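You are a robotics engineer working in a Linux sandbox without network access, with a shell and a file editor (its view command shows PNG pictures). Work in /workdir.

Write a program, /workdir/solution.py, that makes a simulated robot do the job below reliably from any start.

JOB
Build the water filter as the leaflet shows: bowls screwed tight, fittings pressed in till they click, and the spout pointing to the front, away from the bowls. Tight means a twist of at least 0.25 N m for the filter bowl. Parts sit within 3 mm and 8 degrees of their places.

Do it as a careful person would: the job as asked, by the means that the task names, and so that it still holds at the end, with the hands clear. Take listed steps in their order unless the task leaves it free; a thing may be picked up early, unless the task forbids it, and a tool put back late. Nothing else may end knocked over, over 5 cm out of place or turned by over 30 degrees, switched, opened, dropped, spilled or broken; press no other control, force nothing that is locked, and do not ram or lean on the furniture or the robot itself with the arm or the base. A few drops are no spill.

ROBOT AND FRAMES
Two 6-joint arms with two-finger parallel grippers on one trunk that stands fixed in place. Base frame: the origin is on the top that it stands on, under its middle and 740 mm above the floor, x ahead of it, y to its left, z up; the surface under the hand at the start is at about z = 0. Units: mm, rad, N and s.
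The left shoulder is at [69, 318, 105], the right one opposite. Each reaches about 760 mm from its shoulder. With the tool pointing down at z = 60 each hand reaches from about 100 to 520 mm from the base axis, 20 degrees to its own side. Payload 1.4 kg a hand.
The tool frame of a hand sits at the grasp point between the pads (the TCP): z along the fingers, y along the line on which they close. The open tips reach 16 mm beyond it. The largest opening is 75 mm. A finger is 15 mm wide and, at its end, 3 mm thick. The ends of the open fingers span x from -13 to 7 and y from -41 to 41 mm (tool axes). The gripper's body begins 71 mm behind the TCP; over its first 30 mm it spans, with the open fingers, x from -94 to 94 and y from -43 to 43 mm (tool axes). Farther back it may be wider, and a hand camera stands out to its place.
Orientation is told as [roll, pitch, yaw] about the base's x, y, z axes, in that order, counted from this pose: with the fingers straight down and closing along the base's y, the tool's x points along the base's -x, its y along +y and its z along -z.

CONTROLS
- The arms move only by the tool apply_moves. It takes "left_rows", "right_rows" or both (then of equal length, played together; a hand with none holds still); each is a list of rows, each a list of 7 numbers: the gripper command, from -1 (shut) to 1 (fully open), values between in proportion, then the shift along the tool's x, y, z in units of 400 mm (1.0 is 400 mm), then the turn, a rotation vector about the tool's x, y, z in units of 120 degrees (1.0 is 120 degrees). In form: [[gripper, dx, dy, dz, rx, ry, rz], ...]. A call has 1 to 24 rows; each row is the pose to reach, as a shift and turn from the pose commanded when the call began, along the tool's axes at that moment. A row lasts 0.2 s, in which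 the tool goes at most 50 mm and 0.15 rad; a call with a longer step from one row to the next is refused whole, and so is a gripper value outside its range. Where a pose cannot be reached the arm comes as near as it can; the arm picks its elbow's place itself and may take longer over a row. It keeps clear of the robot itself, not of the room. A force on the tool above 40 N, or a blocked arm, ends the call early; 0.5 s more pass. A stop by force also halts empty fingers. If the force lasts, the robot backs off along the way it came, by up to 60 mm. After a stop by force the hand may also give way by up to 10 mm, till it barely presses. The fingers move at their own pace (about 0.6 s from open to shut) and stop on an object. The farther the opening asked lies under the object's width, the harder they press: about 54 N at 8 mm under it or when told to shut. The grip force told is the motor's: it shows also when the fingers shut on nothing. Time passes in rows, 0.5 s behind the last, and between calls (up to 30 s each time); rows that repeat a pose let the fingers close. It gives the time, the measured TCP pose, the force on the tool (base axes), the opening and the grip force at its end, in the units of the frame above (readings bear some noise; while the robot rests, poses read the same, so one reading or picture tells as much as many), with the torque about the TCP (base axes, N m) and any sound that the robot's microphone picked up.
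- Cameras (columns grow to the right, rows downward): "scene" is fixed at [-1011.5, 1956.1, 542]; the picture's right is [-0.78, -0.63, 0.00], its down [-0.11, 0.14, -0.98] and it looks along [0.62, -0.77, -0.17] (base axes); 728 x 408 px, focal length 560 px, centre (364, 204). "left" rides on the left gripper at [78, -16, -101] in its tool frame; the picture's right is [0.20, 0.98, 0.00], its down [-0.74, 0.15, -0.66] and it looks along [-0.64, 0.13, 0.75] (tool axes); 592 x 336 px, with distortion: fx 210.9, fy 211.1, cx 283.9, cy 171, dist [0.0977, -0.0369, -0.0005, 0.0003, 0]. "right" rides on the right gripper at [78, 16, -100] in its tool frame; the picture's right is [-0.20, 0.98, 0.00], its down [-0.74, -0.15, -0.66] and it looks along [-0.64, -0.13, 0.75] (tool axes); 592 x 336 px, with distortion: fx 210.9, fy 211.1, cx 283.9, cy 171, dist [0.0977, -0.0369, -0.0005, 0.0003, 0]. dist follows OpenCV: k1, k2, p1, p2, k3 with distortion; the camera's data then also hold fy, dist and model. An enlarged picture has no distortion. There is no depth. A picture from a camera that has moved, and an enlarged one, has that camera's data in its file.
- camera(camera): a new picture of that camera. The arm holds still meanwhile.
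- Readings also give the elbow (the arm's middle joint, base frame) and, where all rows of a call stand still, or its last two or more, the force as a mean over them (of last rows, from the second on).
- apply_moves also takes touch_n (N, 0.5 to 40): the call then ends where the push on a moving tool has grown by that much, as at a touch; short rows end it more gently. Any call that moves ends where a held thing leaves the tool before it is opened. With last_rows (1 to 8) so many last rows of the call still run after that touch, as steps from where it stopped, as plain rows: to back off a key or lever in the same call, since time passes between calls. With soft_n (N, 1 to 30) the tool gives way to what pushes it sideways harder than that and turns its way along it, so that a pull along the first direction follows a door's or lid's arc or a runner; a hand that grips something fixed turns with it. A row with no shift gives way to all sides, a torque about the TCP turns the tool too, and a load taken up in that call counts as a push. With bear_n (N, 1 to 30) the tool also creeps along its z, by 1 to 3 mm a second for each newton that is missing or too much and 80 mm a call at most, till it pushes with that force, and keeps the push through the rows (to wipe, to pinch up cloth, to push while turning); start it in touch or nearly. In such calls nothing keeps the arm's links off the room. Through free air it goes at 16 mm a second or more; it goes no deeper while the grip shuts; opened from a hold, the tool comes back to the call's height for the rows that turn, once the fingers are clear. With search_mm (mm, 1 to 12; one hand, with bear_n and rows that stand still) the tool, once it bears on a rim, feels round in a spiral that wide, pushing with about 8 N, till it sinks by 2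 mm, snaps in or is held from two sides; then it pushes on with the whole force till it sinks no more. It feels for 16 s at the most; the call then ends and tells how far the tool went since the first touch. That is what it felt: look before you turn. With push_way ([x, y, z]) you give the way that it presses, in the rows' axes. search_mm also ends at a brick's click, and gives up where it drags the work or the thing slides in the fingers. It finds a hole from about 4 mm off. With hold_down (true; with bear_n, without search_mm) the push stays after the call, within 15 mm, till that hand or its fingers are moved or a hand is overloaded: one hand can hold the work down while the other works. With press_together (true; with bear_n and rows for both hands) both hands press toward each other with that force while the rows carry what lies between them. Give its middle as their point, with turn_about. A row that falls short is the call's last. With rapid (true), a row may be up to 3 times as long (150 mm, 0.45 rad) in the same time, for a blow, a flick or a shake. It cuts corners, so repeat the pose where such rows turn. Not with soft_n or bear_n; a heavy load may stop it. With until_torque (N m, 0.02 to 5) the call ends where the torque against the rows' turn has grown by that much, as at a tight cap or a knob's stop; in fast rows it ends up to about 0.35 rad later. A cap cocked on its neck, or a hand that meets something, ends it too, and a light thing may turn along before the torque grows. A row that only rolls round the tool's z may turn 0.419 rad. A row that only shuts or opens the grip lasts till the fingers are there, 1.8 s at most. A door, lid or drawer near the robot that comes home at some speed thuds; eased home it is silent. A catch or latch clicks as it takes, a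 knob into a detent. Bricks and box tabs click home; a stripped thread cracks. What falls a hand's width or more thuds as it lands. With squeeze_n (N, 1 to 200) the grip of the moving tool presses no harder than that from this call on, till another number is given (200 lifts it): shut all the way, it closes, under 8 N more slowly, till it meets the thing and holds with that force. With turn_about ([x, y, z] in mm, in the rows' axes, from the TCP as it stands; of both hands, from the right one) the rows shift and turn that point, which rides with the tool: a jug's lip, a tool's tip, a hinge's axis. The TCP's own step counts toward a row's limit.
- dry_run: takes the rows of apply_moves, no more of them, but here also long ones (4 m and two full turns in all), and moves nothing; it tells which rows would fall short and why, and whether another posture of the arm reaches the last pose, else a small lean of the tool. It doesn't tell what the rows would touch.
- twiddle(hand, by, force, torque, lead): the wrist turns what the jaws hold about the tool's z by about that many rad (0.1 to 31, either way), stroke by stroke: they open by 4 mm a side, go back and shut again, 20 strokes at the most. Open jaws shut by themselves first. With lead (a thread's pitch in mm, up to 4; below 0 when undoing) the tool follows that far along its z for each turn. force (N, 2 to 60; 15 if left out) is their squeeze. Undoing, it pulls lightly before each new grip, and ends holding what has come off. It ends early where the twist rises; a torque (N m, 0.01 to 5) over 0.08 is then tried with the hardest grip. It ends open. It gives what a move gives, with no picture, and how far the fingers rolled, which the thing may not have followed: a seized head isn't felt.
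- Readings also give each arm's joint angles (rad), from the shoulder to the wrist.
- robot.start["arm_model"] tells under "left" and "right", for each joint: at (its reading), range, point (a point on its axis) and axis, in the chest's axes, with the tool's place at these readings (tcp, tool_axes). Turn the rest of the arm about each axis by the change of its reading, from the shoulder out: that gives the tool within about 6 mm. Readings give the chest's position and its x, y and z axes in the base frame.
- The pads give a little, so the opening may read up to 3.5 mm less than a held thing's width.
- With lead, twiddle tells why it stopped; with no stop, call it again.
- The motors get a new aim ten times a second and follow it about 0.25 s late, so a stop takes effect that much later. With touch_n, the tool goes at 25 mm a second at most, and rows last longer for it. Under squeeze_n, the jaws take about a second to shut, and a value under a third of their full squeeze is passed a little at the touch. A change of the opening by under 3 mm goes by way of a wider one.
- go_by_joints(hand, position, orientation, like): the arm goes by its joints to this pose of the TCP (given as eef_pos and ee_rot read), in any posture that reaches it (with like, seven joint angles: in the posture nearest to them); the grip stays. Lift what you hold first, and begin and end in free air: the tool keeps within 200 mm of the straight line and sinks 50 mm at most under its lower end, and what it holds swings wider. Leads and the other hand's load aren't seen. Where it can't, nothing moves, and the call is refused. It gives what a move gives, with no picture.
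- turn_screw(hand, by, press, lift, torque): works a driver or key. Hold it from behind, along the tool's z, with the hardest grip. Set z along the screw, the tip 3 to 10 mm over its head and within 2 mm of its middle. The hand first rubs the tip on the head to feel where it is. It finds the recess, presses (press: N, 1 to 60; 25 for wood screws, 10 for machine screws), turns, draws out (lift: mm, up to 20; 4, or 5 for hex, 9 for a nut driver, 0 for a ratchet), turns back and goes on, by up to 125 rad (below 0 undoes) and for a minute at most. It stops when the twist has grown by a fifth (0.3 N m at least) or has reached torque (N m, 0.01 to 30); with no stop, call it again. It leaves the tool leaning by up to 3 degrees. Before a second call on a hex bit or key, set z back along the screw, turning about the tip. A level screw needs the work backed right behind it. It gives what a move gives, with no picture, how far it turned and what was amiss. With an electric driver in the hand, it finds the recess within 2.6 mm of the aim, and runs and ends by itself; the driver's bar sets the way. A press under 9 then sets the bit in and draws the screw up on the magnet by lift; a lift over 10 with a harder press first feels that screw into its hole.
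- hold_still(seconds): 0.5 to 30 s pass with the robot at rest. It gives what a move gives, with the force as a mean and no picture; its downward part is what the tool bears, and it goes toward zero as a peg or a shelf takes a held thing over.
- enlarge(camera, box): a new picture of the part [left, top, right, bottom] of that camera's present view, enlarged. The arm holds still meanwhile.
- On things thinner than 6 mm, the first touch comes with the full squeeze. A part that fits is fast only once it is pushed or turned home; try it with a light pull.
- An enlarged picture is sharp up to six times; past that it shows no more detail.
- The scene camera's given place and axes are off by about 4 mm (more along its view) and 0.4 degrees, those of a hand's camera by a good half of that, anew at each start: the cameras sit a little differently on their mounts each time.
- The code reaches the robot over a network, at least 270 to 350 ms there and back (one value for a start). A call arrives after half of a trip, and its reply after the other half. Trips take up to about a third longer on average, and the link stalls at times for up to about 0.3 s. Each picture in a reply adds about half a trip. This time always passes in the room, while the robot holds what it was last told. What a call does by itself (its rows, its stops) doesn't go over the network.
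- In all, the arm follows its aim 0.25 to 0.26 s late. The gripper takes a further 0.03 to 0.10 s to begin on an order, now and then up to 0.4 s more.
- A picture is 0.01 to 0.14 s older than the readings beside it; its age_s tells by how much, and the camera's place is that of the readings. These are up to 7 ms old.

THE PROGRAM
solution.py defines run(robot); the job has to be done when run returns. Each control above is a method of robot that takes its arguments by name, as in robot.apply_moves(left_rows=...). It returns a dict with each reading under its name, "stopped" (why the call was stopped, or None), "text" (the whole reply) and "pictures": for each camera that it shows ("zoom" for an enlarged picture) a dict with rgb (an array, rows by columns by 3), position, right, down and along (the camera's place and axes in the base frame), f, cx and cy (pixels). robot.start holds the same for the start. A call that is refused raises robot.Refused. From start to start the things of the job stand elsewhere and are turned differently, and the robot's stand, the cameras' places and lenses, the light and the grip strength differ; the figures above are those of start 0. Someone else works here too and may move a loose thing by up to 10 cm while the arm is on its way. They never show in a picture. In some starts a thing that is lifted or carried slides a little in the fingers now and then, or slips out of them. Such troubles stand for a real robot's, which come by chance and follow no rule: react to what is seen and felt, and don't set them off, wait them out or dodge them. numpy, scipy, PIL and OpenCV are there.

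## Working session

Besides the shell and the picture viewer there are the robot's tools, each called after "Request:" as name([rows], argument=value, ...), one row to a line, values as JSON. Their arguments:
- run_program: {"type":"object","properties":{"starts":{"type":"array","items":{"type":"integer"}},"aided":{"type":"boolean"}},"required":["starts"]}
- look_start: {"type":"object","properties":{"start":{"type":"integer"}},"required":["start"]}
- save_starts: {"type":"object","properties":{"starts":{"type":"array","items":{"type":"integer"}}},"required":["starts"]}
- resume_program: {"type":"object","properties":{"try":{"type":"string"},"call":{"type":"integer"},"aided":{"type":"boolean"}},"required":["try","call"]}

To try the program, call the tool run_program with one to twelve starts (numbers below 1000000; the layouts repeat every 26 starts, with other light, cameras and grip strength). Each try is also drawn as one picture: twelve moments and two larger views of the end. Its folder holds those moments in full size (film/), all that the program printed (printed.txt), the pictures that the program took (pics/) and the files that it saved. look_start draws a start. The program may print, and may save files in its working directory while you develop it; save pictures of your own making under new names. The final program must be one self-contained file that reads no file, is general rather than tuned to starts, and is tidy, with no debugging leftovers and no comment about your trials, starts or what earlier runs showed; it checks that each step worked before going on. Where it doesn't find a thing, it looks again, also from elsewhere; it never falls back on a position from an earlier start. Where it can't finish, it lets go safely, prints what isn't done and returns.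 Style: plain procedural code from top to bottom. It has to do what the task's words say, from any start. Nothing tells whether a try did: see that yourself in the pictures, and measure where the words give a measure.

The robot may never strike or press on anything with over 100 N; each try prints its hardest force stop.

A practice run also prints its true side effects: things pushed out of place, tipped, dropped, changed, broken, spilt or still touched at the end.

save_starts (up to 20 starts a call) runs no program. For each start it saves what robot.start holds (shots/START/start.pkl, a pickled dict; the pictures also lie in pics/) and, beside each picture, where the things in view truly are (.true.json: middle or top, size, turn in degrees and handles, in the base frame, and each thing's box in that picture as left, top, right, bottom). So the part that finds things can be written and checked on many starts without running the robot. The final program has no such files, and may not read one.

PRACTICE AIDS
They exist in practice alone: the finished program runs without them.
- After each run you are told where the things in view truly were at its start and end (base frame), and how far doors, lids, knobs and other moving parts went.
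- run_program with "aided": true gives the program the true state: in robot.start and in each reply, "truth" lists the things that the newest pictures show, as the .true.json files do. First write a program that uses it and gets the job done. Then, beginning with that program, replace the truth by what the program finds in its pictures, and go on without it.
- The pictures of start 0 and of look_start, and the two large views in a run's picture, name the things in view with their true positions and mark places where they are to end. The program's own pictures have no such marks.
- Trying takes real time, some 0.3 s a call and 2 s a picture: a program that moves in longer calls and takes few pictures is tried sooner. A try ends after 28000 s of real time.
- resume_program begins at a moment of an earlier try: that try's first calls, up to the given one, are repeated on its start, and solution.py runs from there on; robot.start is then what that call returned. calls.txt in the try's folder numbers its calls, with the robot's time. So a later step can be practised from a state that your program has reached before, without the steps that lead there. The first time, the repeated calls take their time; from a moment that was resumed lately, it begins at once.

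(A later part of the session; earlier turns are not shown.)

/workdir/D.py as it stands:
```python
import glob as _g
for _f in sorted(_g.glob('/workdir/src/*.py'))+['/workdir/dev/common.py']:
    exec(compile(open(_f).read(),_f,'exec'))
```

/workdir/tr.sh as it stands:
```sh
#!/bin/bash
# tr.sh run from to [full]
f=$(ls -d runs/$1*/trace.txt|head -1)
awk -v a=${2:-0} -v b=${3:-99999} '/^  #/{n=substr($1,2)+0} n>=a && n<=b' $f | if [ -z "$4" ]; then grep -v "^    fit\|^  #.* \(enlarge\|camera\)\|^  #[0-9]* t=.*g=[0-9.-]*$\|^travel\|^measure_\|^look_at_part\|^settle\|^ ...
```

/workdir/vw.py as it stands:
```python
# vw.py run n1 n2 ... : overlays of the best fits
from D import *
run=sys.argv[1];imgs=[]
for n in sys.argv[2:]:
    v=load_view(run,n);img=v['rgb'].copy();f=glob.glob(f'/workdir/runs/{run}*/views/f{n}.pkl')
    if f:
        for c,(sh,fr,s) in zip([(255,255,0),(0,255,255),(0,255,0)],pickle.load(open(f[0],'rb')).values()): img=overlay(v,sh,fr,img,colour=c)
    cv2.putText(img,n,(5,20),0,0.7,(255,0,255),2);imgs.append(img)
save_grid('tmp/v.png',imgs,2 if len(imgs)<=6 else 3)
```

Request:
run_program(starts=[29,30,8,10,15,18,21,24,51,38])

```text
start 29: the program ran to its end; ended at 2042 s after 835 calls; force stops 1, the hardest at 40 N; side effects: none; picture: runs/031_start29/film.png
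truly, at the start (base frame, mm): filter base middle [322.0, 99.0, 36.0], turned -86.0 degrees; seal ring middle [188.0, 314.0, 23.0], turned 89.0 degrees; sediment cartridge middle [269.0, 365.0, 43.0], turned 176.0 degrees; seal ring middle [187.0, 228.0, 23.0], turned 89.0 degrees; carbon cartridge middle [438.0, 262.0, 43.0], turned -13.0 degrees; ceramic cartridge middle [93.0, 122.0, 43.0], turned -114.0 degrees; filter bowl middle [290.0, -128.0, 54.0], turned -91.0 degrees; filter bowl middle [365.0, -160.0, 54.0], turned 74.0 degrees; filter bowl middle [441.0, -73.0, 54.0], turned 95.0 degrees; red knob middle [34.0, 160.0, 17.0], turned 97.0 degrees; spout middle [178.0, -142.0, 11.0], turned 16.0 degrees; glass peg middle [403.0, -260.0, 60.0], turned 90.0 degrees; corner post middle [360.0, -260.0, 50.0], turned 90.0 degrees; glass peg middle [448.0, -260.0, 60.0], turned 90.0 degrees; corner post middle [316.0, -260.0, 50.0], turned 90.0 degrees; peg block middle [316.0, -260.0, 11.0], turned -90.0 degrees
truly, at the end (base frame, mm): filter base middle [323.0, 99.0, 36.0], turned -86.0 degrees; seal ring middle [350.0, 13.0, 37.0], turned 13.0 degrees; sediment cartridge middle [338.0, 188.0, 95.0], turned 169.0 degrees; seal ring middle [345.0, 101.0, 37.0], turned 31.0 degrees; carbon cartridge middle [344.0, 101.0, 95.0], turned -14.0 degrees; seal ring middle [339.0, 188.0, 36.0], turned 73.0 degrees; ceramic cartridge middle [350.0, 12.0, 95.0], turned 152.0 degrees; filter bowl middle [345.0, 101.0, 92.0], turned -64.0 degrees; filter bowl middle [350.0, 13.0, 92.0], turned -169.0 degrees; filter bowl middle [339.0, 189.0, 92.0], turned 131.0 degrees; hose nipple middle [274.0, 228.0, 59.0], turned 90.0 degrees; blue knob middle [280.0, 141.0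, 53.0], turned -105.0 degrees; red knob middle [286.0, 53.0, 53.0], turned 115.0 degrees; spout middle [269.0, -36.0, 102.0], turned -87.0 degrees; long rail middle [217.0, -560.0, 7.0], turned -90.0 degrees; drip tray middle [361.0, -560.0, 11.0], turned -90.0 degrees
[139] trouble: the right arm ended short of its goal: right hand out of reach, approached as far as the arm can: row 4 (row 4: the arm would meet the robot's body; short by 5.0 mm and 0.0 rad)
[145] trouble: the knob isn't where it was seen
[163] trouble: the left arm ended short of its goal: left hand out of reach, approached as far as the arm can: row 2 (row 2: the arm would meet the robot's body; short by 5.0 mm and 0.0 rad)
[170] trouble: the left arm ended short of its goal: left hand out of reach, approached as far as the arm can: row 4 (row 4: the arm would meet the robot's body; short by 3.0 mm and 0.0 rad)
[177] trouble: the left arm ended short of its goal: left hand out of reach, approached as far as the arm can: row 4 (row 4: the arm would meet the robot's body; short by 10.0 mm and 0.017 rad)
[196] trouble: the fingers don't get round the knob
[206] trouble: the left arm ended short of its goal: left hand out of reach, approached as far as the arm can: row 3 (row 3: the arm would meet the robot's body; short by 9.0 mm and 0.0 rad)
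[228] trouble: the right arm ended short of its goal: right hand out of reach, approached as far as the arm can: row 3 (row 3: the arm would meet the robot's body; short by 9.0 mm and 0.017 rad)
[229] trouble: the right arm ended short of its goal: right hand out of reach, approached as far as the arm can: row 1 (row 1: the arm would meet the robot's body; short by 12.0 mm and 0.017 rad)
[718] trouble: the fingers don't get round the spout
[731] trouble: the left arm ended short of its goal: left hand out of reach, approached as far as the arm can: row 6 (row 6: the arm would meet the robot's body; short by 3.0 mm and 0.0 rad)
[752] trouble: the spout can't be placed as it is held
[835] the water filter is built

start 30: the program ran to its end; ended at 1635 s after 694 calls; force stops 0; side effects: none; picture: runs/031_start30/film.png
truly, at the start (base frame, mm): filter base middle [382.0, 57.0, 36.0], turned 91.0 degrees; seal ring middle [213.0, 298.0, 23.0], turned 91.0 degrees; sediment cartridge middle [484.0, 317.0, 43.0], turned -90.0 degrees; seal ring middle [215.0, 212.0, 23.0], turned 91.0 degrees; carbon cartridge middle [328.0, 329.0, 43.0], turned -29.0 degrees; seal ring middle [217.0, 126.0, 23.0], turned 91.0 degrees; ceramic cartridge middle [425.0, 306.0, 43.0], turned -108.0 degrees; filter bowl middle [257.0, -192.0, 54.0], turned 87.0 degrees; filter bowl middle [360.0, -169.0, 54.0], turned 83.0 degrees; filter bowl middle [442.0, -162.0, 54.0], turned 87.0 degrees; hose nipple middle [135.0, 275.0, 23.0], turned -27.0 degrees; blue knob middle [131.0, 109.0, 17.0], turned -31.0 degrees; red knob middle [267.0, -19.0, 17.0], turned 117.0 degrees; spout middle [180.0, -130.0, 73.0], turned 12.0 degrees; glass peg middle [395.0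, -263.0, 61.0], turned 93.0 degrees; corner post middle [360.0, -260.0, 50.0], turned 90.0 degrees
truly, at the end (base frame, mm): filter base middle [382.0, 58.0, 36.0], turned 90.0 degrees; seal ring middle [359.0, 145.0, 37.0], turned -40.0 degrees; sediment cartridge middle [360.0, -31.0, 95.0], turned -110.0 degrees; seal ring middle [360.0, -31.0, 37.0], turned 40.0 degrees; carbon cartridge middle [360.0, 58.0, 95.0], turned -112.0 degrees; seal ring middle [359.0, 57.0, 36.0], turned 40.0 degrees; ceramic cartridge middle [359.0, 145.0, 95.0], turned -169.0 degrees; filter bowl middle [359.0, 145.0, 92.0], turned 128.0 degrees; filter bowl middle [360.0, 57.0, 92.0], turned 24.0 degrees; filter bowl middle [360.0, -31.0, 92.0], turned 149.0 degrees; hose nipple middle [422.0, -74.0, 59.0], turned 14.0 degrees; blue knob middle [422.0, 14.0, 53.0], turned -71.0 degrees; red knob middle [422.0, 102.0, 53.0], turned 79.0 degrees; spout middle [443.0, 189.0, 102.0], turned 88.0 degrees; orange t-shirt middle [255.0, 695.0, 22.0], its own corners (two of the hem, then the upper outer ends) [[288.0, 715.0, 6.0], [307.0, 704.0, 2.0], [235.0, 748.0, 3.0], [326.0, 647.0, 1.0]], the middle of its top edge [212.0, 678.0, 5.0], 25% lying open; drip tray middle [361.0, -560.0, 11.0], turned -90.0 degrees
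[535] trouble: the bowl isn't where it was seen
[694] the water filter is built

start 8: the program ran to its end; ended at 1526 s after 632 calls; force stops 0; side effects: none; picture: runs/031_start8/film.png
truly, at the start (base frame, mm): filter base middle [330.0, 101.0, 36.0], turned -88.0 degrees; seal ring middle [214.0, 289.0, 23.0], turned 89.0 degrees; sediment cartridge middle [436.0, 375.0, 43.0], turned 91.0 degrees; seal ring middle [212.0, 203.0, 23.0], turned 89.0 degrees; carbon cartridge middle [449.0, 304.0, 43.0], turned -16.0 degrees; ceramic cartridge middle [361.0, 299.0, 43.0], turned -161.0 degrees; filter bowl middle [252.0, -153.0, 54.0], turned 66.0 degrees; filter bowl middle [340.0, -176.0, 54.0], turned 101.0 degrees; filter bowl middle [435.0, -129.0, 54.0], turned 107.0 degrees; hose nipple middle [447.0, 18.0, 23.0], turned 101.0 degrees; blue knob middle [75.0, 160.0, 17.0], turned 38.0 degrees; red knob middle [73.0, 68.0, 17.0], turned -89.0 degrees; spout middle [163.0, -120.0, 73.0], turned -4.0 degrees; glass peg middle [403.0, -260.0, 60.0], turned 90.0 degrees; corner post middle [360.0, -260.0, 50.0], turned 90.0 degrees; glass peg middle [448.0, -260.0, 60.0], turned 90.0 degrees
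truly, at the end (base frame, mm): filter base middle [330.0, 100.0, 36.0], turned -88.0 degrees; seal ring middle [354.0, 13.0, 37.0], turned 20.0 degrees; sediment cartridge middle [349.0, 188.0, 95.0], turned 90.0 degrees; seal ring middle [352.0, 102.0, 36.0], turned 20.0 degrees; carbon cartridge middle [351.0, 101.0, 95.0], turned -50.0 degrees; seal ring middle [350.0, 190.0, 36.0], turned 50.0 degrees; ceramic cartridge middle [354.0, 12.0, 95.0], turned 122.0 degrees; filter bowl middle [350.0, 189.0, 92.0], turned 119.0 degrees; filter bowl middle [354.0, 13.0, 92.0], turned 145.0 degrees; filter bowl middle [352.0, 101.0, 92.0], turned 129.0 degrees; hose nipple middle [287.0, 231.0, 59.0], turned 136.0 degrees; blue knob middle [289.0, 143.0, 53.0], turned -12.0 degrees; red knob middle [291.0, 55.0, 53.0], turned -58.0 degrees; spout middle [271.0, -34.0, 102.0], turned -88.0 degrees; long rail middle [217.0, -560.0, 7.0], turned -90.0 degrees; drip tray middle [361.0, -560.0, 11.0], turned -90.0 degrees
[632] the water filter is built

start 10: the program ran to its end; ended at 1460 s after 634 calls; force stops 0; side effects: none; picture: runs/031_start10/film.png
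truly, at the start (base frame, mm): filter base middle [417.0, 320.0, 36.0], turned -90.0 degrees; seal ring middle [248.0, 543.0, 23.0], turned 90.0 degrees; sediment cartridge middle [56.0, 445.0, 43.0], turned 115.0 degrees; seal ring middle [249.0, 457.0, 23.0], turned 90.0 degrees; carbon cartridge middle [490.0, 542.0, 43.0], turned 4.0 degrees; seal ring middle [249.0, 371.0, 23.0], turned 90.0 degrees; ceramic cartridge middle [300.0, 297.0, 43.0], turned 2.0 degrees; filter bowl middle [319.0, 93.0, 54.0], turned -157.0 degrees; filter bowl middle [409.0, 93.0, 54.0], turned -84.0 degrees; filter bowl middle [486.0, 102.0, 54.0], turned 98.0 degrees; hose nipple middle [285.0, 201.0, 23.0], turned 119.0 degrees; blue knob middle [327.0, 541.0, 17.0], turned -115.0 degrees; red knob middle [513.0, 182.0, 17.0], turned -4.0 degrees; spout middle [202.0, 132.0, 73.0], turned -6.0 degrees; drip tray middle [411.0, -310.0, 11.0], turned -90.0 degrees; long rail middle [267.0, -310.0, 7.0], turned -90.0 degrees
truly, at the end (base frame, mm): filter base middle [418.0, 320.0, 36.0], turned -90.0 degrees; seal ring middle [439.0, 319.0, 37.0], turned 111.0 degrees; sediment cartridge middle [440.0, 407.0, 95.0], turned 74.0 degrees; seal ring middle [439.0, 409.0, 36.0], turned 110.0 degrees; carbon cartridge middle [440.0, 319.0, 95.0], turned -49.0 degrees; seal ring middle [439.0, 233.0, 36.0], turned 60.0 degrees; ceramic cartridge middle [440.0, 232.0, 95.0], turned -47.0 degrees; filter bowl middle [440.0, 408.0, 92.0], turned -85.0 degrees; filter bowl middle [440.0, 320.0, 92.0], turned -82.0 degrees; filter bowl middle [439.0, 232.0, 92.0], turned 79.0 degrees; hose nipple middle [378.0, 452.0, 59.0], turned 148.0 degrees; blue knob middle [378.0, 364.0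, 53.0], turned 164.0 degrees; red knob middle [378.0, 276.0, 53.0], turned -13.0 degrees; spout middle [355.0, 188.0, 102.0], turned -90.0 degrees; plate hoop middle [316.0, -558.0, 47.0], turned 0.0 degrees; plate hoop middle [352.0, -558.0, 47.0], turned 0.0 degrees
[634] the water filter is built

start 15: the program ran to its end; ended at 1456 s after 619 calls; force stops 0; side effects: none; picture: runs/031_start15/film.png
truly, at the start (base frame, mm): filter base middle [369.0, 74.0, 36.0], turned -93.0 degrees; seal ring middle [202.0, 300.0, 23.0], turned 88.0 degrees; sediment cartridge middle [394.0, 268.0, 43.0], turned -173.0 degrees; seal ring middle [200.0, 214.0, 23.0], turned 88.0 degrees; carbon cartridge middle [429.0, 330.0, 43.0], turned 49.0 degrees; seal ring middle [198.0, 128.0, 23.0], turned 88.0 degrees; ceramic cartridge middle [285.0, 268.0, 43.0], turned -169.0 degrees; filter bowl middle [278.0, -128.0, 54.0], turned 94.0 degrees; filter bowl middle [369.0, -195.0, 54.0], turned 84.0 degrees; filter bowl middle [448.0, -187.0, 54.0], turned 94.0 degrees; hose nipple middle [95.0, -162.0, 23.0], turned -57.0 degrees; blue knob middle [264.0, -18.0, 17.0], turned -133.0 degrees; red knob middle [115.0, 34.0, 17.0], turned -2.0 degrees; spout middle [199.0, -154.0, 73.0], turned 3.0 degrees; glass peg middle [403.0, -261.0, 60.0], turned 93.0 degrees; corner post middle [360.0, -260.0, 50.0], turned 90.0 degrees
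truly, at the end (base frame, mm): filter base middle [369.0, 74.0, 36.0], turned -93.0 degrees; seal ring middle [386.0, -15.0, 36.0], turned 5.0 degrees; sediment cartridge middle [395.0, 161.0, 95.0], turned -147.0 degrees; seal ring middle [390.0, 73.0, 37.0], turned 6.0 degrees; carbon cartridge middle [390.0, 73.0, 95.0], turned -17.0 degrees; seal ring middle [395.0, 161.0, 37.0], turned 135.0 degrees; ceramic cartridge middle [386.0, -15.0, 95.0], turned 87.0 degrees; filter bowl middle [395.0, 161.0, 92.0], turned 134.0 degrees; filter bowl middle [391.0, 73.0, 92.0], turned -165.0 degrees; filter bowl middle [387.0, -15.0, 92.0], turned 173.0 degrees; hose nipple middle [335.0, 208.0, 59.0], turned 40.0 degrees; blue knob middle [331.0, 120.0, 53.0], turned -175.0 degrees; red knob middle [327.0, 32.0, 53.0], turned -65.0 degrees; spout middle [300.0, -55.0, 102.0], turned -93.0 degrees; long rail middle [217.0, -560.0, 7.0], turned -90.0 degrees; long rail middle [169.0, -560.0, 7.0], turned -90.0 degrees
[619] the water filter is built

start 18: the program ran to its end; ended at 1500 s after 684 calls; force stops 0; side effects: none; picture: runs/031_start18/film.png
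truly, at the start (base frame, mm): filter base middle [331.0, 78.0, 36.0], turned -85.0 degrees; seal ring middle [200.0, 291.0, 23.0], turned 88.0 degrees; sediment cartridge middle [391.0, 297.0, 43.0], turned -27.0 degrees; seal ring middle [197.0, 205.0, 23.0], turned 88.0 degrees; carbon cartridge middle [297.0, 370.0, 43.0], turned -14.0 degrees; seal ring middle [194.0, 119.0, 23.0], turned 88.0 degrees; ceramic cartridge middle [324.0, 280.0, 43.0], turned -60.0 degrees; filter bowl middle [274.0, -152.0, 54.0], turned 73.0 degrees; filter bowl middle [356.0, -165.0, 54.0], turned -103.0 degrees; filter bowl middle [438.0, -136.0, 54.0], turned 78.0 degrees; hose nipple middle [97.0, -2.0, 23.0], turned -86.0 degrees; blue knob middle [76.0, 156.0, 17.0], turned -76.0 degrees; red knob middle [155.0, -197.0, 17.0], turned 68.0 degrees; spout middle [182.0, -123.0, 73.0], turned -1.0 degrees; glass peg middle [403.0, -260.0, 60.0], turned 90.0 degrees; corner post middle [360.0, -260.0, 50.0], turned 90.0 degrees
truly, at the end (base frame, mm): filter base middle [331.0, 77.0, 36.0], turned -86.0 degrees; seal ring middle [359.0, -9.0, 36.0], turned 33.0 degrees; sediment cartridge middle [346.0, 167.0, 95.0], turned -64.0 degrees; seal ring middle [352.0, 79.0, 37.0], turned 31.0 degrees; carbon cartridge middle [352.0, 79.0, 95.0], turned -28.0 degrees; seal ring middle [346.0, 167.0, 37.0], turned 71.0 degrees; ceramic cartridge middle [359.0, -9.0, 95.0], turned -61.0 degrees; filter bowl middle [347.0, 167.0, 92.0], turned 129.0 degrees; filter bowl middle [353.0, 79.0, 92.0], turned -96.0 degrees; filter bowl middle [359.0, -9.0, 92.0], turned 123.0 degrees; hose nipple middle [282.0, 206.0, 59.0], turned -11.0 degrees; blue knob middle [288.0, 118.0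, 53.0], turned -122.0 degrees; red knob middle [294.0, 31.0, 53.0], turned 51.0 degrees; spout middle [278.0, -59.0, 102.0], turned -86.0 degrees; orange t-shirt middle [255.0, 695.0, 22.0], its own corners (two of the hem, then the upper outer ends) [[288.0, 715.0, 6.0], [307.0, 704.0, 2.0], [235.0, 748.0, 3.0], [326.0, 647.0, 1.0]], the middle of its top edge [212.0, 678.0, 5.0], 25% lying open; drip tray middle [361.0, -560.0, 11.0], turned -90.0 degrees
[684] the water filter is built

start 21: the program ran to its end; ended at 1437 s after 627 calls; force stops 0; side effects: none; picture: runs/031_start21/film.png
truly, at the start (base frame, mm): filter base middle [327.0, 60.0, 36.0], turned -85.0 degrees; seal ring middle [198.0, 278.0, 23.0], turned 91.0 degrees; sediment cartridge middle [82.0, 168.0, 43.0], turned 130.0 degrees; seal ring middle [199.0, 192.0, 23.0], turned 91.0 degrees; carbon cartridge middle [454.0, 303.0, 43.0], turned -158.0 degrees; seal ring middle [200.0, 106.0, 23.0], turned 91.0 degrees; ceramic cartridge middle [391.0, 286.0, 43.0], turned -41.0 degrees; filter bowl middle [264.0, -152.0, 54.0], turned 74.0 degrees; filter bowl middle [359.0, -175.0, 54.0], turned 82.0 degrees; filter bowl middle [447.0, -165.0, 54.0], turned 86.0 degrees; hose nipple middle [110.0, -123.0, 23.0], turned -112.0 degrees; blue knob middle [454.0, 135.0, 17.0], turned -2.0 degrees; red knob middle [100.0, 87.0, 17.0], turned 35.0 degrees; spout middle [178.0, -152.0, 73.0], turned 1.0 degrees; glass peg middle [404.0, -260.0, 60.0], turned 90.0 degrees; glass peg middle [448.0, -260.0, 60.0], turned 90.0 degrees
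truly, at the end (base frame, mm): filter base middle [327.0, 60.0, 36.0], turned -85.0 degrees; seal ring middle [355.0, -26.0, 36.0], turned 25.0 degrees; sediment cartridge middle [343.0, 149.0, 95.0], turned 96.0 degrees; seal ring middle [349.0, 62.0, 37.0], turned 44.0 degrees; carbon cartridge middle [350.0, 62.0, 95.0], turned 160.0 degrees; seal ring middle [342.0, 150.0, 36.0], turned 125.0 degrees; ceramic cartridge middle [356.0, -26.0, 95.0], turned -63.0 degrees; filter bowl middle [342.0, 150.0, 92.0], turned 155.0 degrees; filter bowl middle [349.0, 62.0, 92.0], turned 179.0 degrees; filter bowl middle [356.0, -26.0, 92.0], turned 142.0 degrees; hose nipple middle [277.0, 189.0, 59.0], turned -46.0 degrees; blue knob middle [284.0, 101.0, 53.0], turned 3.0 degrees; red knob middle [291.0, 13.0, 53.0], turned 51.0 degrees; spout middle [276.0, -76.0, 102.0], turned -86.0 degrees; long rail middle [217.0, -560.0, 7.0], turned -90.0 degrees; long rail middle [169.0, -560.0, 7.0], turned -90.0 degrees
[627] the water filter is built

start 24: the program ran to its end; ended at 1483 s after 649 calls; force stops 0; side effects: none; picture: runs/031_start24/film.png
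truly, at the start (base frame, mm): filter base middle [399.0, 337.0, 36.0], turned 90.0 degrees; seal ring middle [267.0, 559.0, 23.0], turned 84.0 degrees; sediment cartridge middle [452.0, 542.0, 43.0], turned 163.0 degrees; seal ring middle [259.0, 474.0, 23.0], turned 84.0 degrees; carbon cartridge middle [552.0, 586.0, 43.0], turned -150.0 degrees; seal ring middle [251.0, 388.0, 23.0], turned 84.0 degrees; ceramic cartridge middle [95.0, 472.0, 43.0], turned 175.0 degrees; filter bowl middle [284.0, 162.0, 54.0], turned 158.0 degrees; filter bowl middle [338.0, 65.0, 54.0], turned 112.0 degrees; filter bowl middle [462.0, 115.0, 54.0], turned 103.0 degrees; hose nipple middle [293.0, 273.0, 23.0], turned -7.0 degrees; blue knob middle [185.0, 48.0, 17.0], turned 11.0 degrees; red knob middle [127.0, 168.0, 17.0], turned -11.0 degrees; spout middle [203.0, 131.0, 73.0], turned -1.0 degrees; drip tray middle [411.0, -310.0, 11.0], turned -90.0 degrees; long rail middle [267.0, -310.0, 7.0], turned -90.0 degrees
truly, at the end (base frame, mm): filter base middle [398.0, 337.0, 36.0], turned 90.0 degrees; seal ring middle [376.0, 337.0, 37.0], turned 144.0 degrees; sediment cartridge middle [377.0, 250.0, 95.0], turned 153.0 degrees; seal ring middle [377.0, 248.0, 37.0], turned 93.0 degrees; carbon cartridge middle [377.0, 338.0, 95.0], turned -151.0 degrees; seal ring middle [376.0, 425.0, 37.0], turned 154.0 degrees; ceramic cartridge middle [375.0, 425.0, 95.0], turned 97.0 degrees; filter bowl middle [376.0, 337.0, 92.0], turned 170.0 degrees; filter bowl middle [377.0, 249.0, 92.0], turned 115.0 degrees; filter bowl middle [376.0, 425.0, 92.0], turned 136.0 degrees; hose nipple middle [439.0, 205.0, 59.0], turned 24.0 degrees; blue knob middle [439.0, 293.0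, 53.0], turned 91.0 degrees; spout middle [460.0, 469.0, 102.0], turned 89.0 degrees; plate hoop middle [316.0, -558.0, 47.0], turned 0.0 degrees; plate hoop middle [352.0, -558.0, 47.0], turned 0.0 degrees; plate hoop middle [388.0, -558.0, 47.0], turned 0.0 degrees
[649] the water filter is built

start 51: the program ran to its end; ended at 1580 s after 718 calls; force stops 0; side effects: none; picture: runs/031_start51/film.png
truly, at the start (base frame, mm): filter base middle [357.0, 317.0, 36.0], turned -90.0 degrees; seal ring middle [230.0, 536.0, 23.0], turned 92.0 degrees; sediment cartridge middle [408.0, 532.0, 43.0], turned 140.0 degrees; seal ring middle [233.0, 450.0, 23.0], turned 92.0 degrees; carbon cartridge middle [341.0, 550.0, 43.0], turned -113.0 degrees; seal ring middle [236.0, 364.0, 23.0], turned 92.0 degrees; ceramic cartridge middle [483.0, 539.0, 43.0], turned 30.0 degrees; filter bowl middle [321.0, 95.0, 54.0], turned 90.0 degrees; filter bowl middle [416.0, 108.0, 54.0], turned 85.0 degrees; filter bowl middle [540.0, 75.0, 54.0], turned 73.0 degrees; hose nipple middle [123.0, 416.0, 23.0], turned -56.0 degrees; blue knob middle [145.0, 303.0, 17.0], turned 171.0 degrees; red knob middle [380.0, 37.0, 17.0], turned -77.0 degrees; spout middle [253.0, 92.0, 73.0], turned -1.0 degrees; drip tray middle [411.0, -310.0, 11.0], turned -90.0 degrees; long rail middle [267.0, -310.0, 7.0], turned -90.0 degrees
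truly, at the end (base frame, mm): filter base middle [357.0, 317.0, 36.0], turned -90.0 degrees; seal ring middle [378.0, 318.0, 36.0], turned 82.0 degrees; sediment cartridge middle [377.0, 405.0, 95.0], turned 151.0 degrees; seal ring middle [379.0, 230.0, 37.0], turned 113.0 degrees; carbon cartridge middle [378.0, 318.0, 95.0], turned -170.0 degrees; seal ring middle [378.0, 406.0, 36.0], turned 123.0 degrees; ceramic cartridge middle [379.0, 230.0, 95.0], turned 17.0 degrees; filter bowl middle [379.0, 318.0, 92.0], turned 83.0 degrees; filter bowl middle [378.0, 406.0, 92.0], turned 158.0 degrees; filter bowl middle [379.0, 230.0, 92.0], turned 56.0 degrees; hose nipple middle [316.0, 449.0, 59.0], turned -25.0 degrees; blue knob middle [316.0, 361.0, 53.0], turned 31.0 degrees; red knob middle [317.0, 273.0, 54.0], turned 67.0 degrees; spout middle [295.0, 184.0, 102.0], turned -86.0 degrees; ring board middle [233.0, 450.0, 12.0], turned -88.0 degrees
[718] the water filter is built

start 38: the program ran to its end; ended at 1772 s after 755 calls; force stops 0; side effects: none; picture: runs/031_start38/film.png
truly, at the start (base frame, mm): filter base middle [397.0, 166.0, 36.0], turned -98.0 degrees; seal ring middle [247.0, 336.0, 23.0], turned 90.0 degrees; sediment cartridge middle [554.0, 393.0, 43.0], turned -53.0 degrees; seal ring middle [247.0, 250.0, 23.0], turned 90.0 degrees; carbon cartridge middle [409.0, 379.0, 43.0], turned -4.0 degrees; seal ring middle [247.0, 164.0, 23.0], turned 90.0 degrees; ceramic cartridge middle [344.0, 396.0, 43.0], turned 171.0 degrees; filter bowl middle [321.0, -128.0, 54.0], turned 118.0 degrees; filter bowl middle [405.0, -114.0, 54.0], turned 80.0 degrees; filter bowl middle [494.0, -121.0, 54.0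], turned -173.0 degrees; hose nipple middle [256.0, -144.0, 23.0], turned -97.0 degrees; blue knob middle [158.0, 249.0, 17.0], turned 38.0 degrees; spout middle [160.0, -85.0, 11.0], turned 0.0 degrees; corner post middle [410.0, -210.0, 50.0], turned 90.0 degrees; short rail middle [396.0, -313.0, 7.0], turned 0.0 degrees; short rail middle [396.0, -266.0, 7.0], turned 0.0 degrees
truly, at the end (base frame, mm): filter base middle [396.0, 166.0, 36.0], turned -98.0 degrees; seal ring middle [406.0, 77.0, 36.0], turned 82.0 degrees; sediment cartridge middle [430.0, 251.0, 95.0], turned -30.0 degrees; seal ring middle [430.0, 251.0, 37.0], turned 82.0 degrees; carbon cartridge middle [418.0, 163.0, 95.0], turned -39.0 degrees; seal ring middle [418.0, 163.0, 37.0], turned 22.0 degrees; ceramic cartridge middle [407.0, 76.0, 95.0], turned 159.0 degrees; filter bowl middle [430.0, 250.0, 92.0], turned 143.0 degrees; filter bowl middle [418.0, 163.0, 92.0], turned 135.0 degrees; filter bowl middle [406.0, 76.0, 92.0], turned 172.0 degrees; hose nipple middle [375.0, 302.0, 59.0], turned -66.0 degrees; blue knob middle [363.0, 215.0, 53.0], turned -9.0 degrees; red knob middle [351.0, 128.0, 53.0], turned 120.0 degrees; spout middle [317.0, 44.0, 102.0], turned -97.0 degrees; plate hoop middle [316.0, -758.0, 47.0], turned 0.0 degrees; long rail middle [267.0, -510.0, 7.0], turned -90.0 degrees
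[529] trouble: the base isn't where it was seen
[541] trouble: the right arm ended short of its goal: right hand out of reach, approached as far as the arm can: row 21 (row 21: the arm would meet the other arm; short by 28.0 mm and 0.087 rad)
[542] trouble: no clear way for the right arm
[544] trouble: no clear way for the right arm
[754] the water filter is built
```

View /workdir/runs/031_start29/film.png

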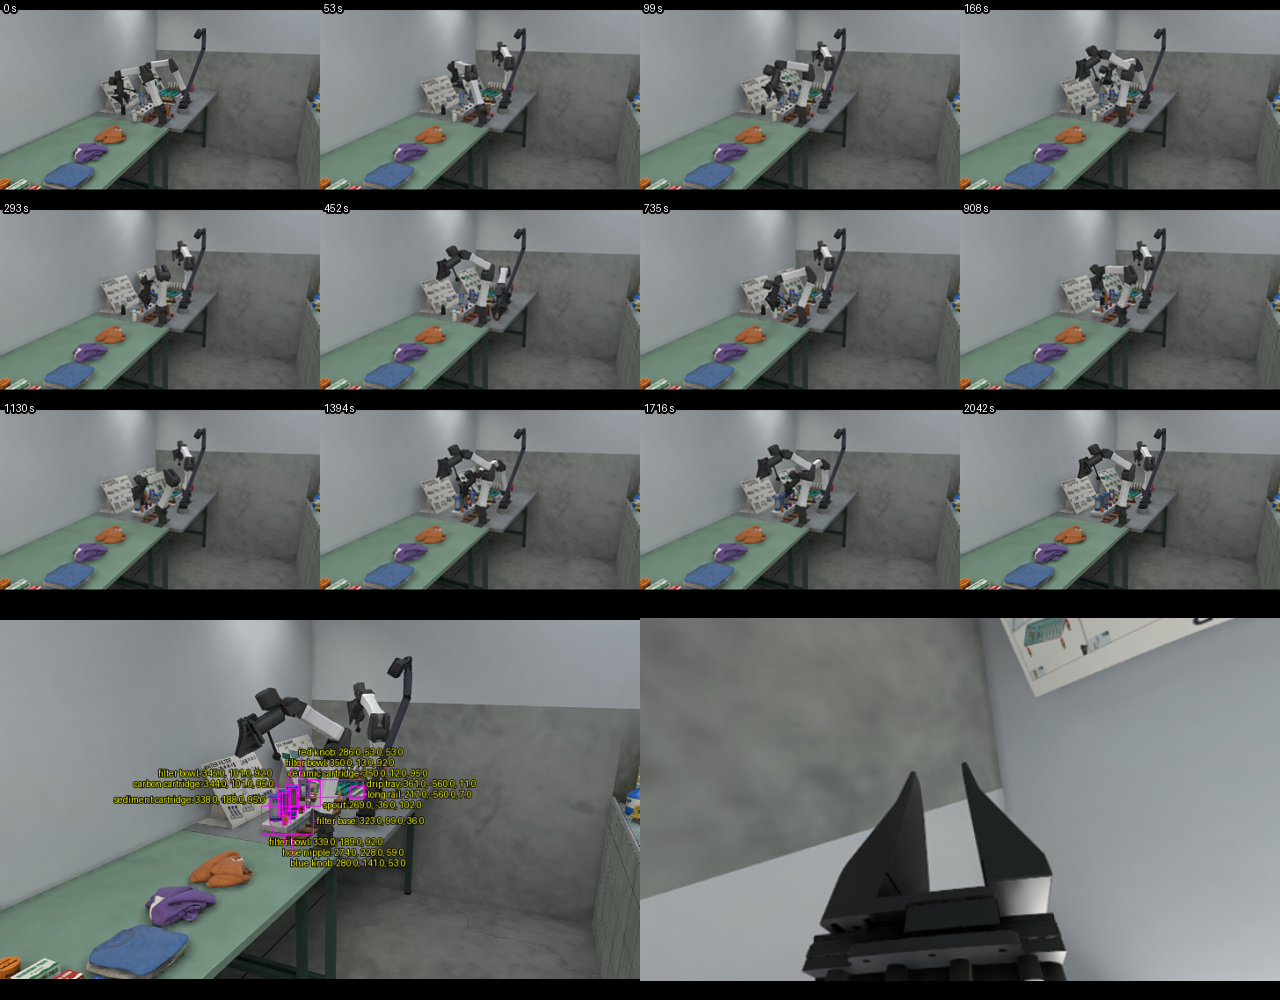

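```bash
cd /workdir; cp -r src tmp/src_031; for r in runs/031_*; do echo $r $(grep CHECKPOINT $r/trace.txt | tail -1) $(tail -1 $r/trace.txt); done; ./tr.sh 031_start29 125 262
```

```text
runs/031_start10 CHECKPOINT 611 spout chrome cpu 81 mem 248 19:24:40 END t= 1459.5 cpu 84 19:26:27
runs/031_start15 CHECKPOINT 593 spout chrome cpu 75 mem 241 19:27:11 END t= 1456.0 cpu 79 19:29:03
runs/031_start18 CHECKPOINT 658 spout chrome cpu 87 mem 241 19:27:53 END t= 1499.8 cpu 90 19:29:28
runs/031_start21 CHECKPOINT 594 spout chrome cpu 70 mem 240 19:22:35 END t= 1436.4 cpu 74 19:24:30
runs/031_start24 CHECKPOINT 623 spout chrome cpu 66 mem 250 19:24:52 END t= 1482.7 cpu 69 19:26:20
runs/031_start29 CHECKPOINT 788 spout chrome cpu 192 mem 244 19:43:36 END t= 2041.6 cpu 215 19:48:15
runs/031_start30 CHECKPOINT 666 spout chrome cpu 137 mem 242 19:32:47 END t= 1634.7 cpu 145 19:35:29
runs/031_start38 CHECKPOINT 733 spout chrome cpu 108 mem 254 19:36:59 END t= 1771.6 cpu 110 19:38:45
runs/031_start51 CHECKPOINT 695 spout chrome cpu 100 mem 265 19:27:45 END t= 1579.8 cpu 103 19:29:37
runs/031_start8 CHECKPOINT 599 spout chrome cpu 83 mem 244 19:28:33 END t= 1525.6 cpu 97 19:31:10
  #125 l n=4 p=[278.3,144.9,63] F=[-1,-1.7,8.5] w=24.6 heard: snap
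check_seated left knob
BEST knob 0.66 284 [-0.2,0.2,0.1,-0.5,0.4,-0]
PRINT blue knob: in place
CHECKPOINT 130 knob red
PLAN knob red knob 0.38 right lean 28 z 32 from [ 32.7 159.3  -0.5] station None
take right knob
BEST knob 0.71 211 [1.1,0.3,3.2,-0.2,0.2,0.1]
BEST knob 0.74 218 [-0.7,-0.6,-0.3,0,0.2,-0.5]
  #139 r n=6 p=[22.8,166.1,49.1] F=[-1.3,0.4,1.3] w=42.9 right hand out of reach,approached as far as the arm can: row 4 (row 4: the arm would meet the robot's body; short by 5.0 mm a
PRINT trouble: the right arm ended short of its goal: right hand out of reach,approached as far as the arm can: row 4 (row 4: the arm would meet the robot's body; short by 5.0 mm and 0.0 rad)
recover
LAG [1,-3,-3,2,-1,-2]
CHECKPOINT 140 knob red
PLAN knob red knob 0.35 right lean 35 z 32 from [ 33.1 159.1   2.4] station None
take right knob
BEST knob 0.56 199 [1.2,0.2,1.7,1.2,-0.2,-0.3]
BEST knob 0.45 195 [-5,4.6,-7.8,-1.1,-0.6,-0.2]
BEST knob 0.10 218 [-1.2,-1.8,-0.1,-0.3,-0.3,-0.1]
BEST knob 0.06 197 [2.3,-3.1,0.8,0.4,0.2,-0.1]
PRINT trouble: the knob isn't where it was seen
recover
CHECKPOINT 145 knob red
look_around 110 4
LOOSE bowl/blu(291,-129,52|0)0.34 bowl/blu(442,-73,51|0)0.29 bowl/blu(366,-160,52|0)0.27 cart/whi(267,365,43|0)0.21 cart/bla(438,262,42|0)0.24 cart/ora(93,121,42|0)0.40 ring/red(187,315,21|1)0.41 ring/red(186,227,20|0)0.35 ring/re
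PLAN knob red knob 0.16 left lean 88 z 25 from [-40.4 230.   14.1] station [214.1,469,13,-110.4,29.6,110.4]
take left knob
BEST knob 0.52 201 [-1.6,0.5,-0.5,-1.8,0.7,-0]
BEST knob 0.44 200 [-1.3,2.6,-11.8,1.6,2.7,-0]
BEST knob 0.57 199 [-0.5,-0.5,-0.9,0.3,0.5,0]
BEST knob 0.22 219 [0.8,-2.9,-2.9,-6.5,0.5,-0.1]
  #163 l n=6 p=[-20.2,216.7,50.6] F=[1.2,-0.7,1.9] w=42.6 left hand out of reach,approached as far as the arm can: row 2 (row 2: the arm would meet the robot's body; short by 5.0 mm and 
PRINT trouble: the left arm ended short of its goal: left hand out of reach,approached as far as the arm can: row 2 (row 2: the arm would meet the robot's body; short by 5.0 mm and 0.0 rad)
recover
CHECKPOINT 164 knob red
PLAN knob red knob 0.15 left lean 95 z 24 from [-41.4 231.   16.2] station [341,460.9,13,-90.7,52.4,90.7]
take left knob
BEST knob 0.52 201 [0.1,0.4,0.5,-0.8,-0.4,-0]
BEST knob 0.40 204 [-0.8,1.5,-12.2,3.1,1,0.1]
BEST knob 0.61 198 [0,0.1,0.4,0.1,-0.3,-0]
  #170 l n=7 p=[-22.2,216.8,38.7] F=[-1.4,-0.3,2.1] w=42.6 left hand out of reach,approached as far as the arm can: row 4 (row 4: the arm would meet the robot's body; short by 3.0 mm and 
PRINT trouble: the left arm ended short of its goal: left hand out of reach,approached as far as the arm can: row 4 (row 4: the arm would meet the robot's body; short by 3.0 mm and 0.0 rad)
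recover
CHECKPOINT 171 knob red
PLAN knob red knob 0.03 left lean 95 z 24 from [-40.4 230.7  16.1] station [206,460.9,13,-90.7,52.4,90.7]
take left knob
BEST knob 0.51 201 [-0.2,0.3,-0.5,0.2,0.3,-0]
BEST knob 0.37 206 [-0.2,-1.7,-10.9,-4.7,1.4,-0.1]
BEST knob 0.61 198 [0.2,0,0.2,-0.2,-0.1,-0]
  #177 l n=6 p=[-21.8,219,37.1] F=[-3.3,-1.8,0.5] w=42.6 left hand out of reach,approached as far as the arm can: row 4 (row 4: the arm would meet the robot's body; short by 10.0 mm a
PRINT trouble: the left arm ended short of its goal: left hand out of reach,approached as far as the arm can: row 4 (row 4: the arm would meet the robot's body; short by 10.0 mm and 0.017 rad)
recover
CHECKPOINT 178 knob red
PLAN knob red knob 0.03 right lean 55 z 26 from [-40.4 231.   16.1] station None
take right knob
BEST knob 0.68 213 [-0.1,-0.6,-1.3,2,-0.5,-0]
BEST knob 0.69 226 [0.3,0.2,1.1,-2,-1.7,0]
LAG [1,3,-1,-2,-1,-1]
LAG [1,3,-1,-2,0,0]
LAG [1,4,-1,-2,0,-1]
LAG [1,3,0,-2,0,-1]
LAG [1,4,0,-2,0,-1]
LAG [1,4,-1,-2,0,-1]
PRINT trouble: the fingers don't get round the knob
recover
CHECKPOINT 197 knob red
PLAN knob red knob 0.02 left lean 95 z 24 from [-41.  230.8  15.9] station [319,499.1,13,46.7,80.9,-46.7]
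take left knob
BEST knob 0.60 200 [1.6,1.1,1.2,0.2,0.9,0]
BEST knob 0.59 197 [-1.5,-1.1,-1.4,0.9,1.3,0]
BEST knob 0.40 217 [1.6,-1,-9.7,1.1,-0.8,0.1]
  #206 l n=6 p=[-21.8,219.3,43.4] F=[-1.3,0.5,1.6] w=42.6 left hand out of reach,approached as far as the arm can: row 3 (row 3: the arm would meet the robot's body; short by 9.0 mm and 
PRINT trouble: the left arm ended short of its goal: left hand out of reach,approached as far as the arm can: row 3 (row 3: the arm would meet the robot's body; short by 9.0 mm and 0.0 rad)
recover
CHECKPOINT 207 knob red
PLAN knob red knob 0.02 right lean 47 z 29 from [-41.1 230.9  15.9] station None
take right knob
BEST knob 0.66 204 [-0.1,0.5,0.1,0.7,-0.3,-0]
BEST knob 0.73 225 [-0.7,0.3,0.1,-0.8,0.2,-0]
LAG [1,3,-1,-1,-1,0]
LAG [1,3,-1,-1,-1,-1]
lift right
bring_over right 20
  #228 r n=9 p=[-52.5,212.2,156.4] F=[0.4,-0.7,-3.4] w=24.4 right hand out of reach,approached as far as the arm can: row 3 (row 3: the arm would meet the robot's body; short by 9.0 mm a
PRINT trouble: the right arm ended short of its goal: right hand out of reach,approached as far as the arm can: row 3 (row 3: the arm would meet the robot's body; short by 9.0 mm and 0.017 rad)
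recover
  #229 r n=3 p=[-50.8,209.8,153.9] F=[1.9,0.1,-2.5] w=24.4 right hand out of reach,approached as far as the arm can: row 1 (row 1: the arm would meet the robot's body; short by 12.0 mm
PRINT trouble: the right arm ended short of its goal: right hand out of reach,approached as far as the arm can: row 1 (row 1: the arm would meet the robot's body; short by 12.0 mm and 0.017 rad)
CHECKPOINT 229 knob red
bring_over right 20
line_up right 12
AT [0,-2.5,22.3,-0.2,0.1,60.6] seat off [-0.4,-1,1]
ENTER True [ 0.9  0.2 -7.5]
  #239 r n=5 p=[268.5,63.9,70] F=[0.9,-4.6,3] w=24.4 heard: snap
LAG [0,2,0,1,4,0]
check_seated right knob
BEST knob 0.77 276 [-0.8,0.6,-0.5,0.2,1.2,-0.2]
PRINT red knob: in place
CHECKPOINT 244 ring red
PLAN ring red ring 0.66 left lean 13 z 13 from [186.2 141.4  20.9] station None
take left ring
BEST ring 0.74 310 [0.6,1,-0,-0.5,-0.3,0.1]
BEST ring 0.71 312 [-0.4,-0.8,-0.1,-0.2,0,-0]
lift left
bring_over left 40
line_up left 18
AT [1.2,0.6,28.6,0.5,-0.1,70.2] seat off [-1,0.4,0]
```

```bash
cd /workdir && ./tr.sh 031_start29 130 145 full | grep -v "^    fit"; ls runs/031_start29/views | grep v1[34] ; python3 vw.py 031_start29 135 137 142 144
```

```text
BEST knob 0.66 284 [-0.2,0.2,0.1,-0.5,0.4,-0]
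PRINT blue knob: in place
CHECKPOINT 130 knob red
PLAN knob red knob 0.38 right lean 28 z 32 from [ 32.7 159.3  -0.5] station None
travel left
  #131 go_by l n=0 p=[255.2,152.5,124.2] F=[0.2,1.7,-4.3] w=42.6
  #132 l n=19 p=[270.8,563.2,372.3] F=[0.6,-2.7,-5] w=42.6
take right knob
travel right 43
  #133 r n=24 p=[169.6,110.6,298.9] F=[0.8,0.2,1.2] w=42.9
  #134 r n=2 p=[133.8,122.5,290.4] F=[0.9,-0.2,0.6] w=42.9
  #135 r n=10 p=[-6.9,153.6,97.1] F=[2.1,-4.6,-1.9] w=42.9
look_at_part right knob 5
BEST knob 0.71 211 [1.1,0.3,3.2,-0.2,0.2,0.1]
  #137 r n=5 p=[12.5,159.6,70.3] F=[-0.7,-0.2,2.6] w=42.9
look_at_part right knob 2
BEST knob 0.74 218 [-0.7,-0.6,-0.3,0,0.2,-0.5]
  #139 r n=6 p=[22.8,166.1,49.1] F=[-1.3,0.4,1.3] w=42.9 right hand out of reach,approached as far as the arm can: row 4 (row 4: the arm would meet the robot's body; short by 5.0 mm a
PRINT trouble: the right arm ended short of its goal: right hand out of reach,approached as far as the arm can: row 4 (row 4: the arm would meet the robot's body; short by 5.0 mm and 0.0 rad)
recover
withdraw right
  #140 r n=8 p=[0.8,149.9,93] F=[0.3,0.1,-2.9] w=42.9
LAG [1,-3,-3,2,-1,-2]
CHECKPOINT 140 knob red
PLAN knob red knob 0.35 right lean 35 z 32 from [ 33.1 159.1   2.4] station None
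take right knob
travel right 43
  #141 go_by r n=0 p=[-5.8,151.1,107] F=[1.3,-1.3,-2.5] w=42.9
  #142 r n=9 p=[5.1,133.7,106.3] F=[-2.6,4.7,1.4] w=42.9
look_at_part right knob 5
BEST knob 0.56 199 [1.2,0.2,1.7,1.2,-0.2,-0.3]
BEST knob 0.45 195 [-5,4.6,-7.8,-1.1,-0.6,-0.2]
  #144 r n=6 p=[15,148.9,76.1] F=[-1,1,3.1] w=42.9
look_at_part right knob 2
BEST knob 0.10 218 [-1.2,-1.8,-0.1,-0.3,-0.3,-0.1]
BEST knob 0.06 197 [2.3,-3.1,0.8,0.4,0.2,-0.1]
PRINT trouble: the knob isn't where it was seen
recover
CHECKPOINT 145 knob red
look_around 110 4
travel right
v13.pkl
v130.pkl
v136.pkl
v138.pkl
v143.pkl
v145.pklTraceback (most recent call last):
  File "/workdir/vw.py", line 5, in <module>
    v=load_view(run,n);img=v['rgb'].copy();f=glob.glob(f'/workdir/runs/{run}*/views/f{n}.pkl')
  File "/workdir/dev/common.py", line 77, in load_view
    d=pickle.load(open(glob.glob(f'/workdir/runs/{run}*/views/v{n}.pkl')[0],'rb'));d['view']['rgb']=cv2.imdecode(d['view']['rgb'],1)
                       ~~~~~~~~~~~~~~~~~~~~~~~~~~~~~~~~~~~~~~~~~~~~~~~~~^^^
IndexError: list index out of range
```

```bash
cd /workdir && python3 vw.py 031_start29 136 138 143 145; grep "#139" runs/031_start29/trace.txt
```

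```text
  #139 t=324 apply r n=6 p=[22.8, 166.1, 49.1] F=[-1.3, 0.4, 1.3] M=[-0.04, -0.04, -0.07] w=42.9 g=0.2 right hand out of reach, approached as far as the arm can: row 4 (row 4: the arm would meet the robot's body; short by 5.0 mm and 0.0 rad)
```

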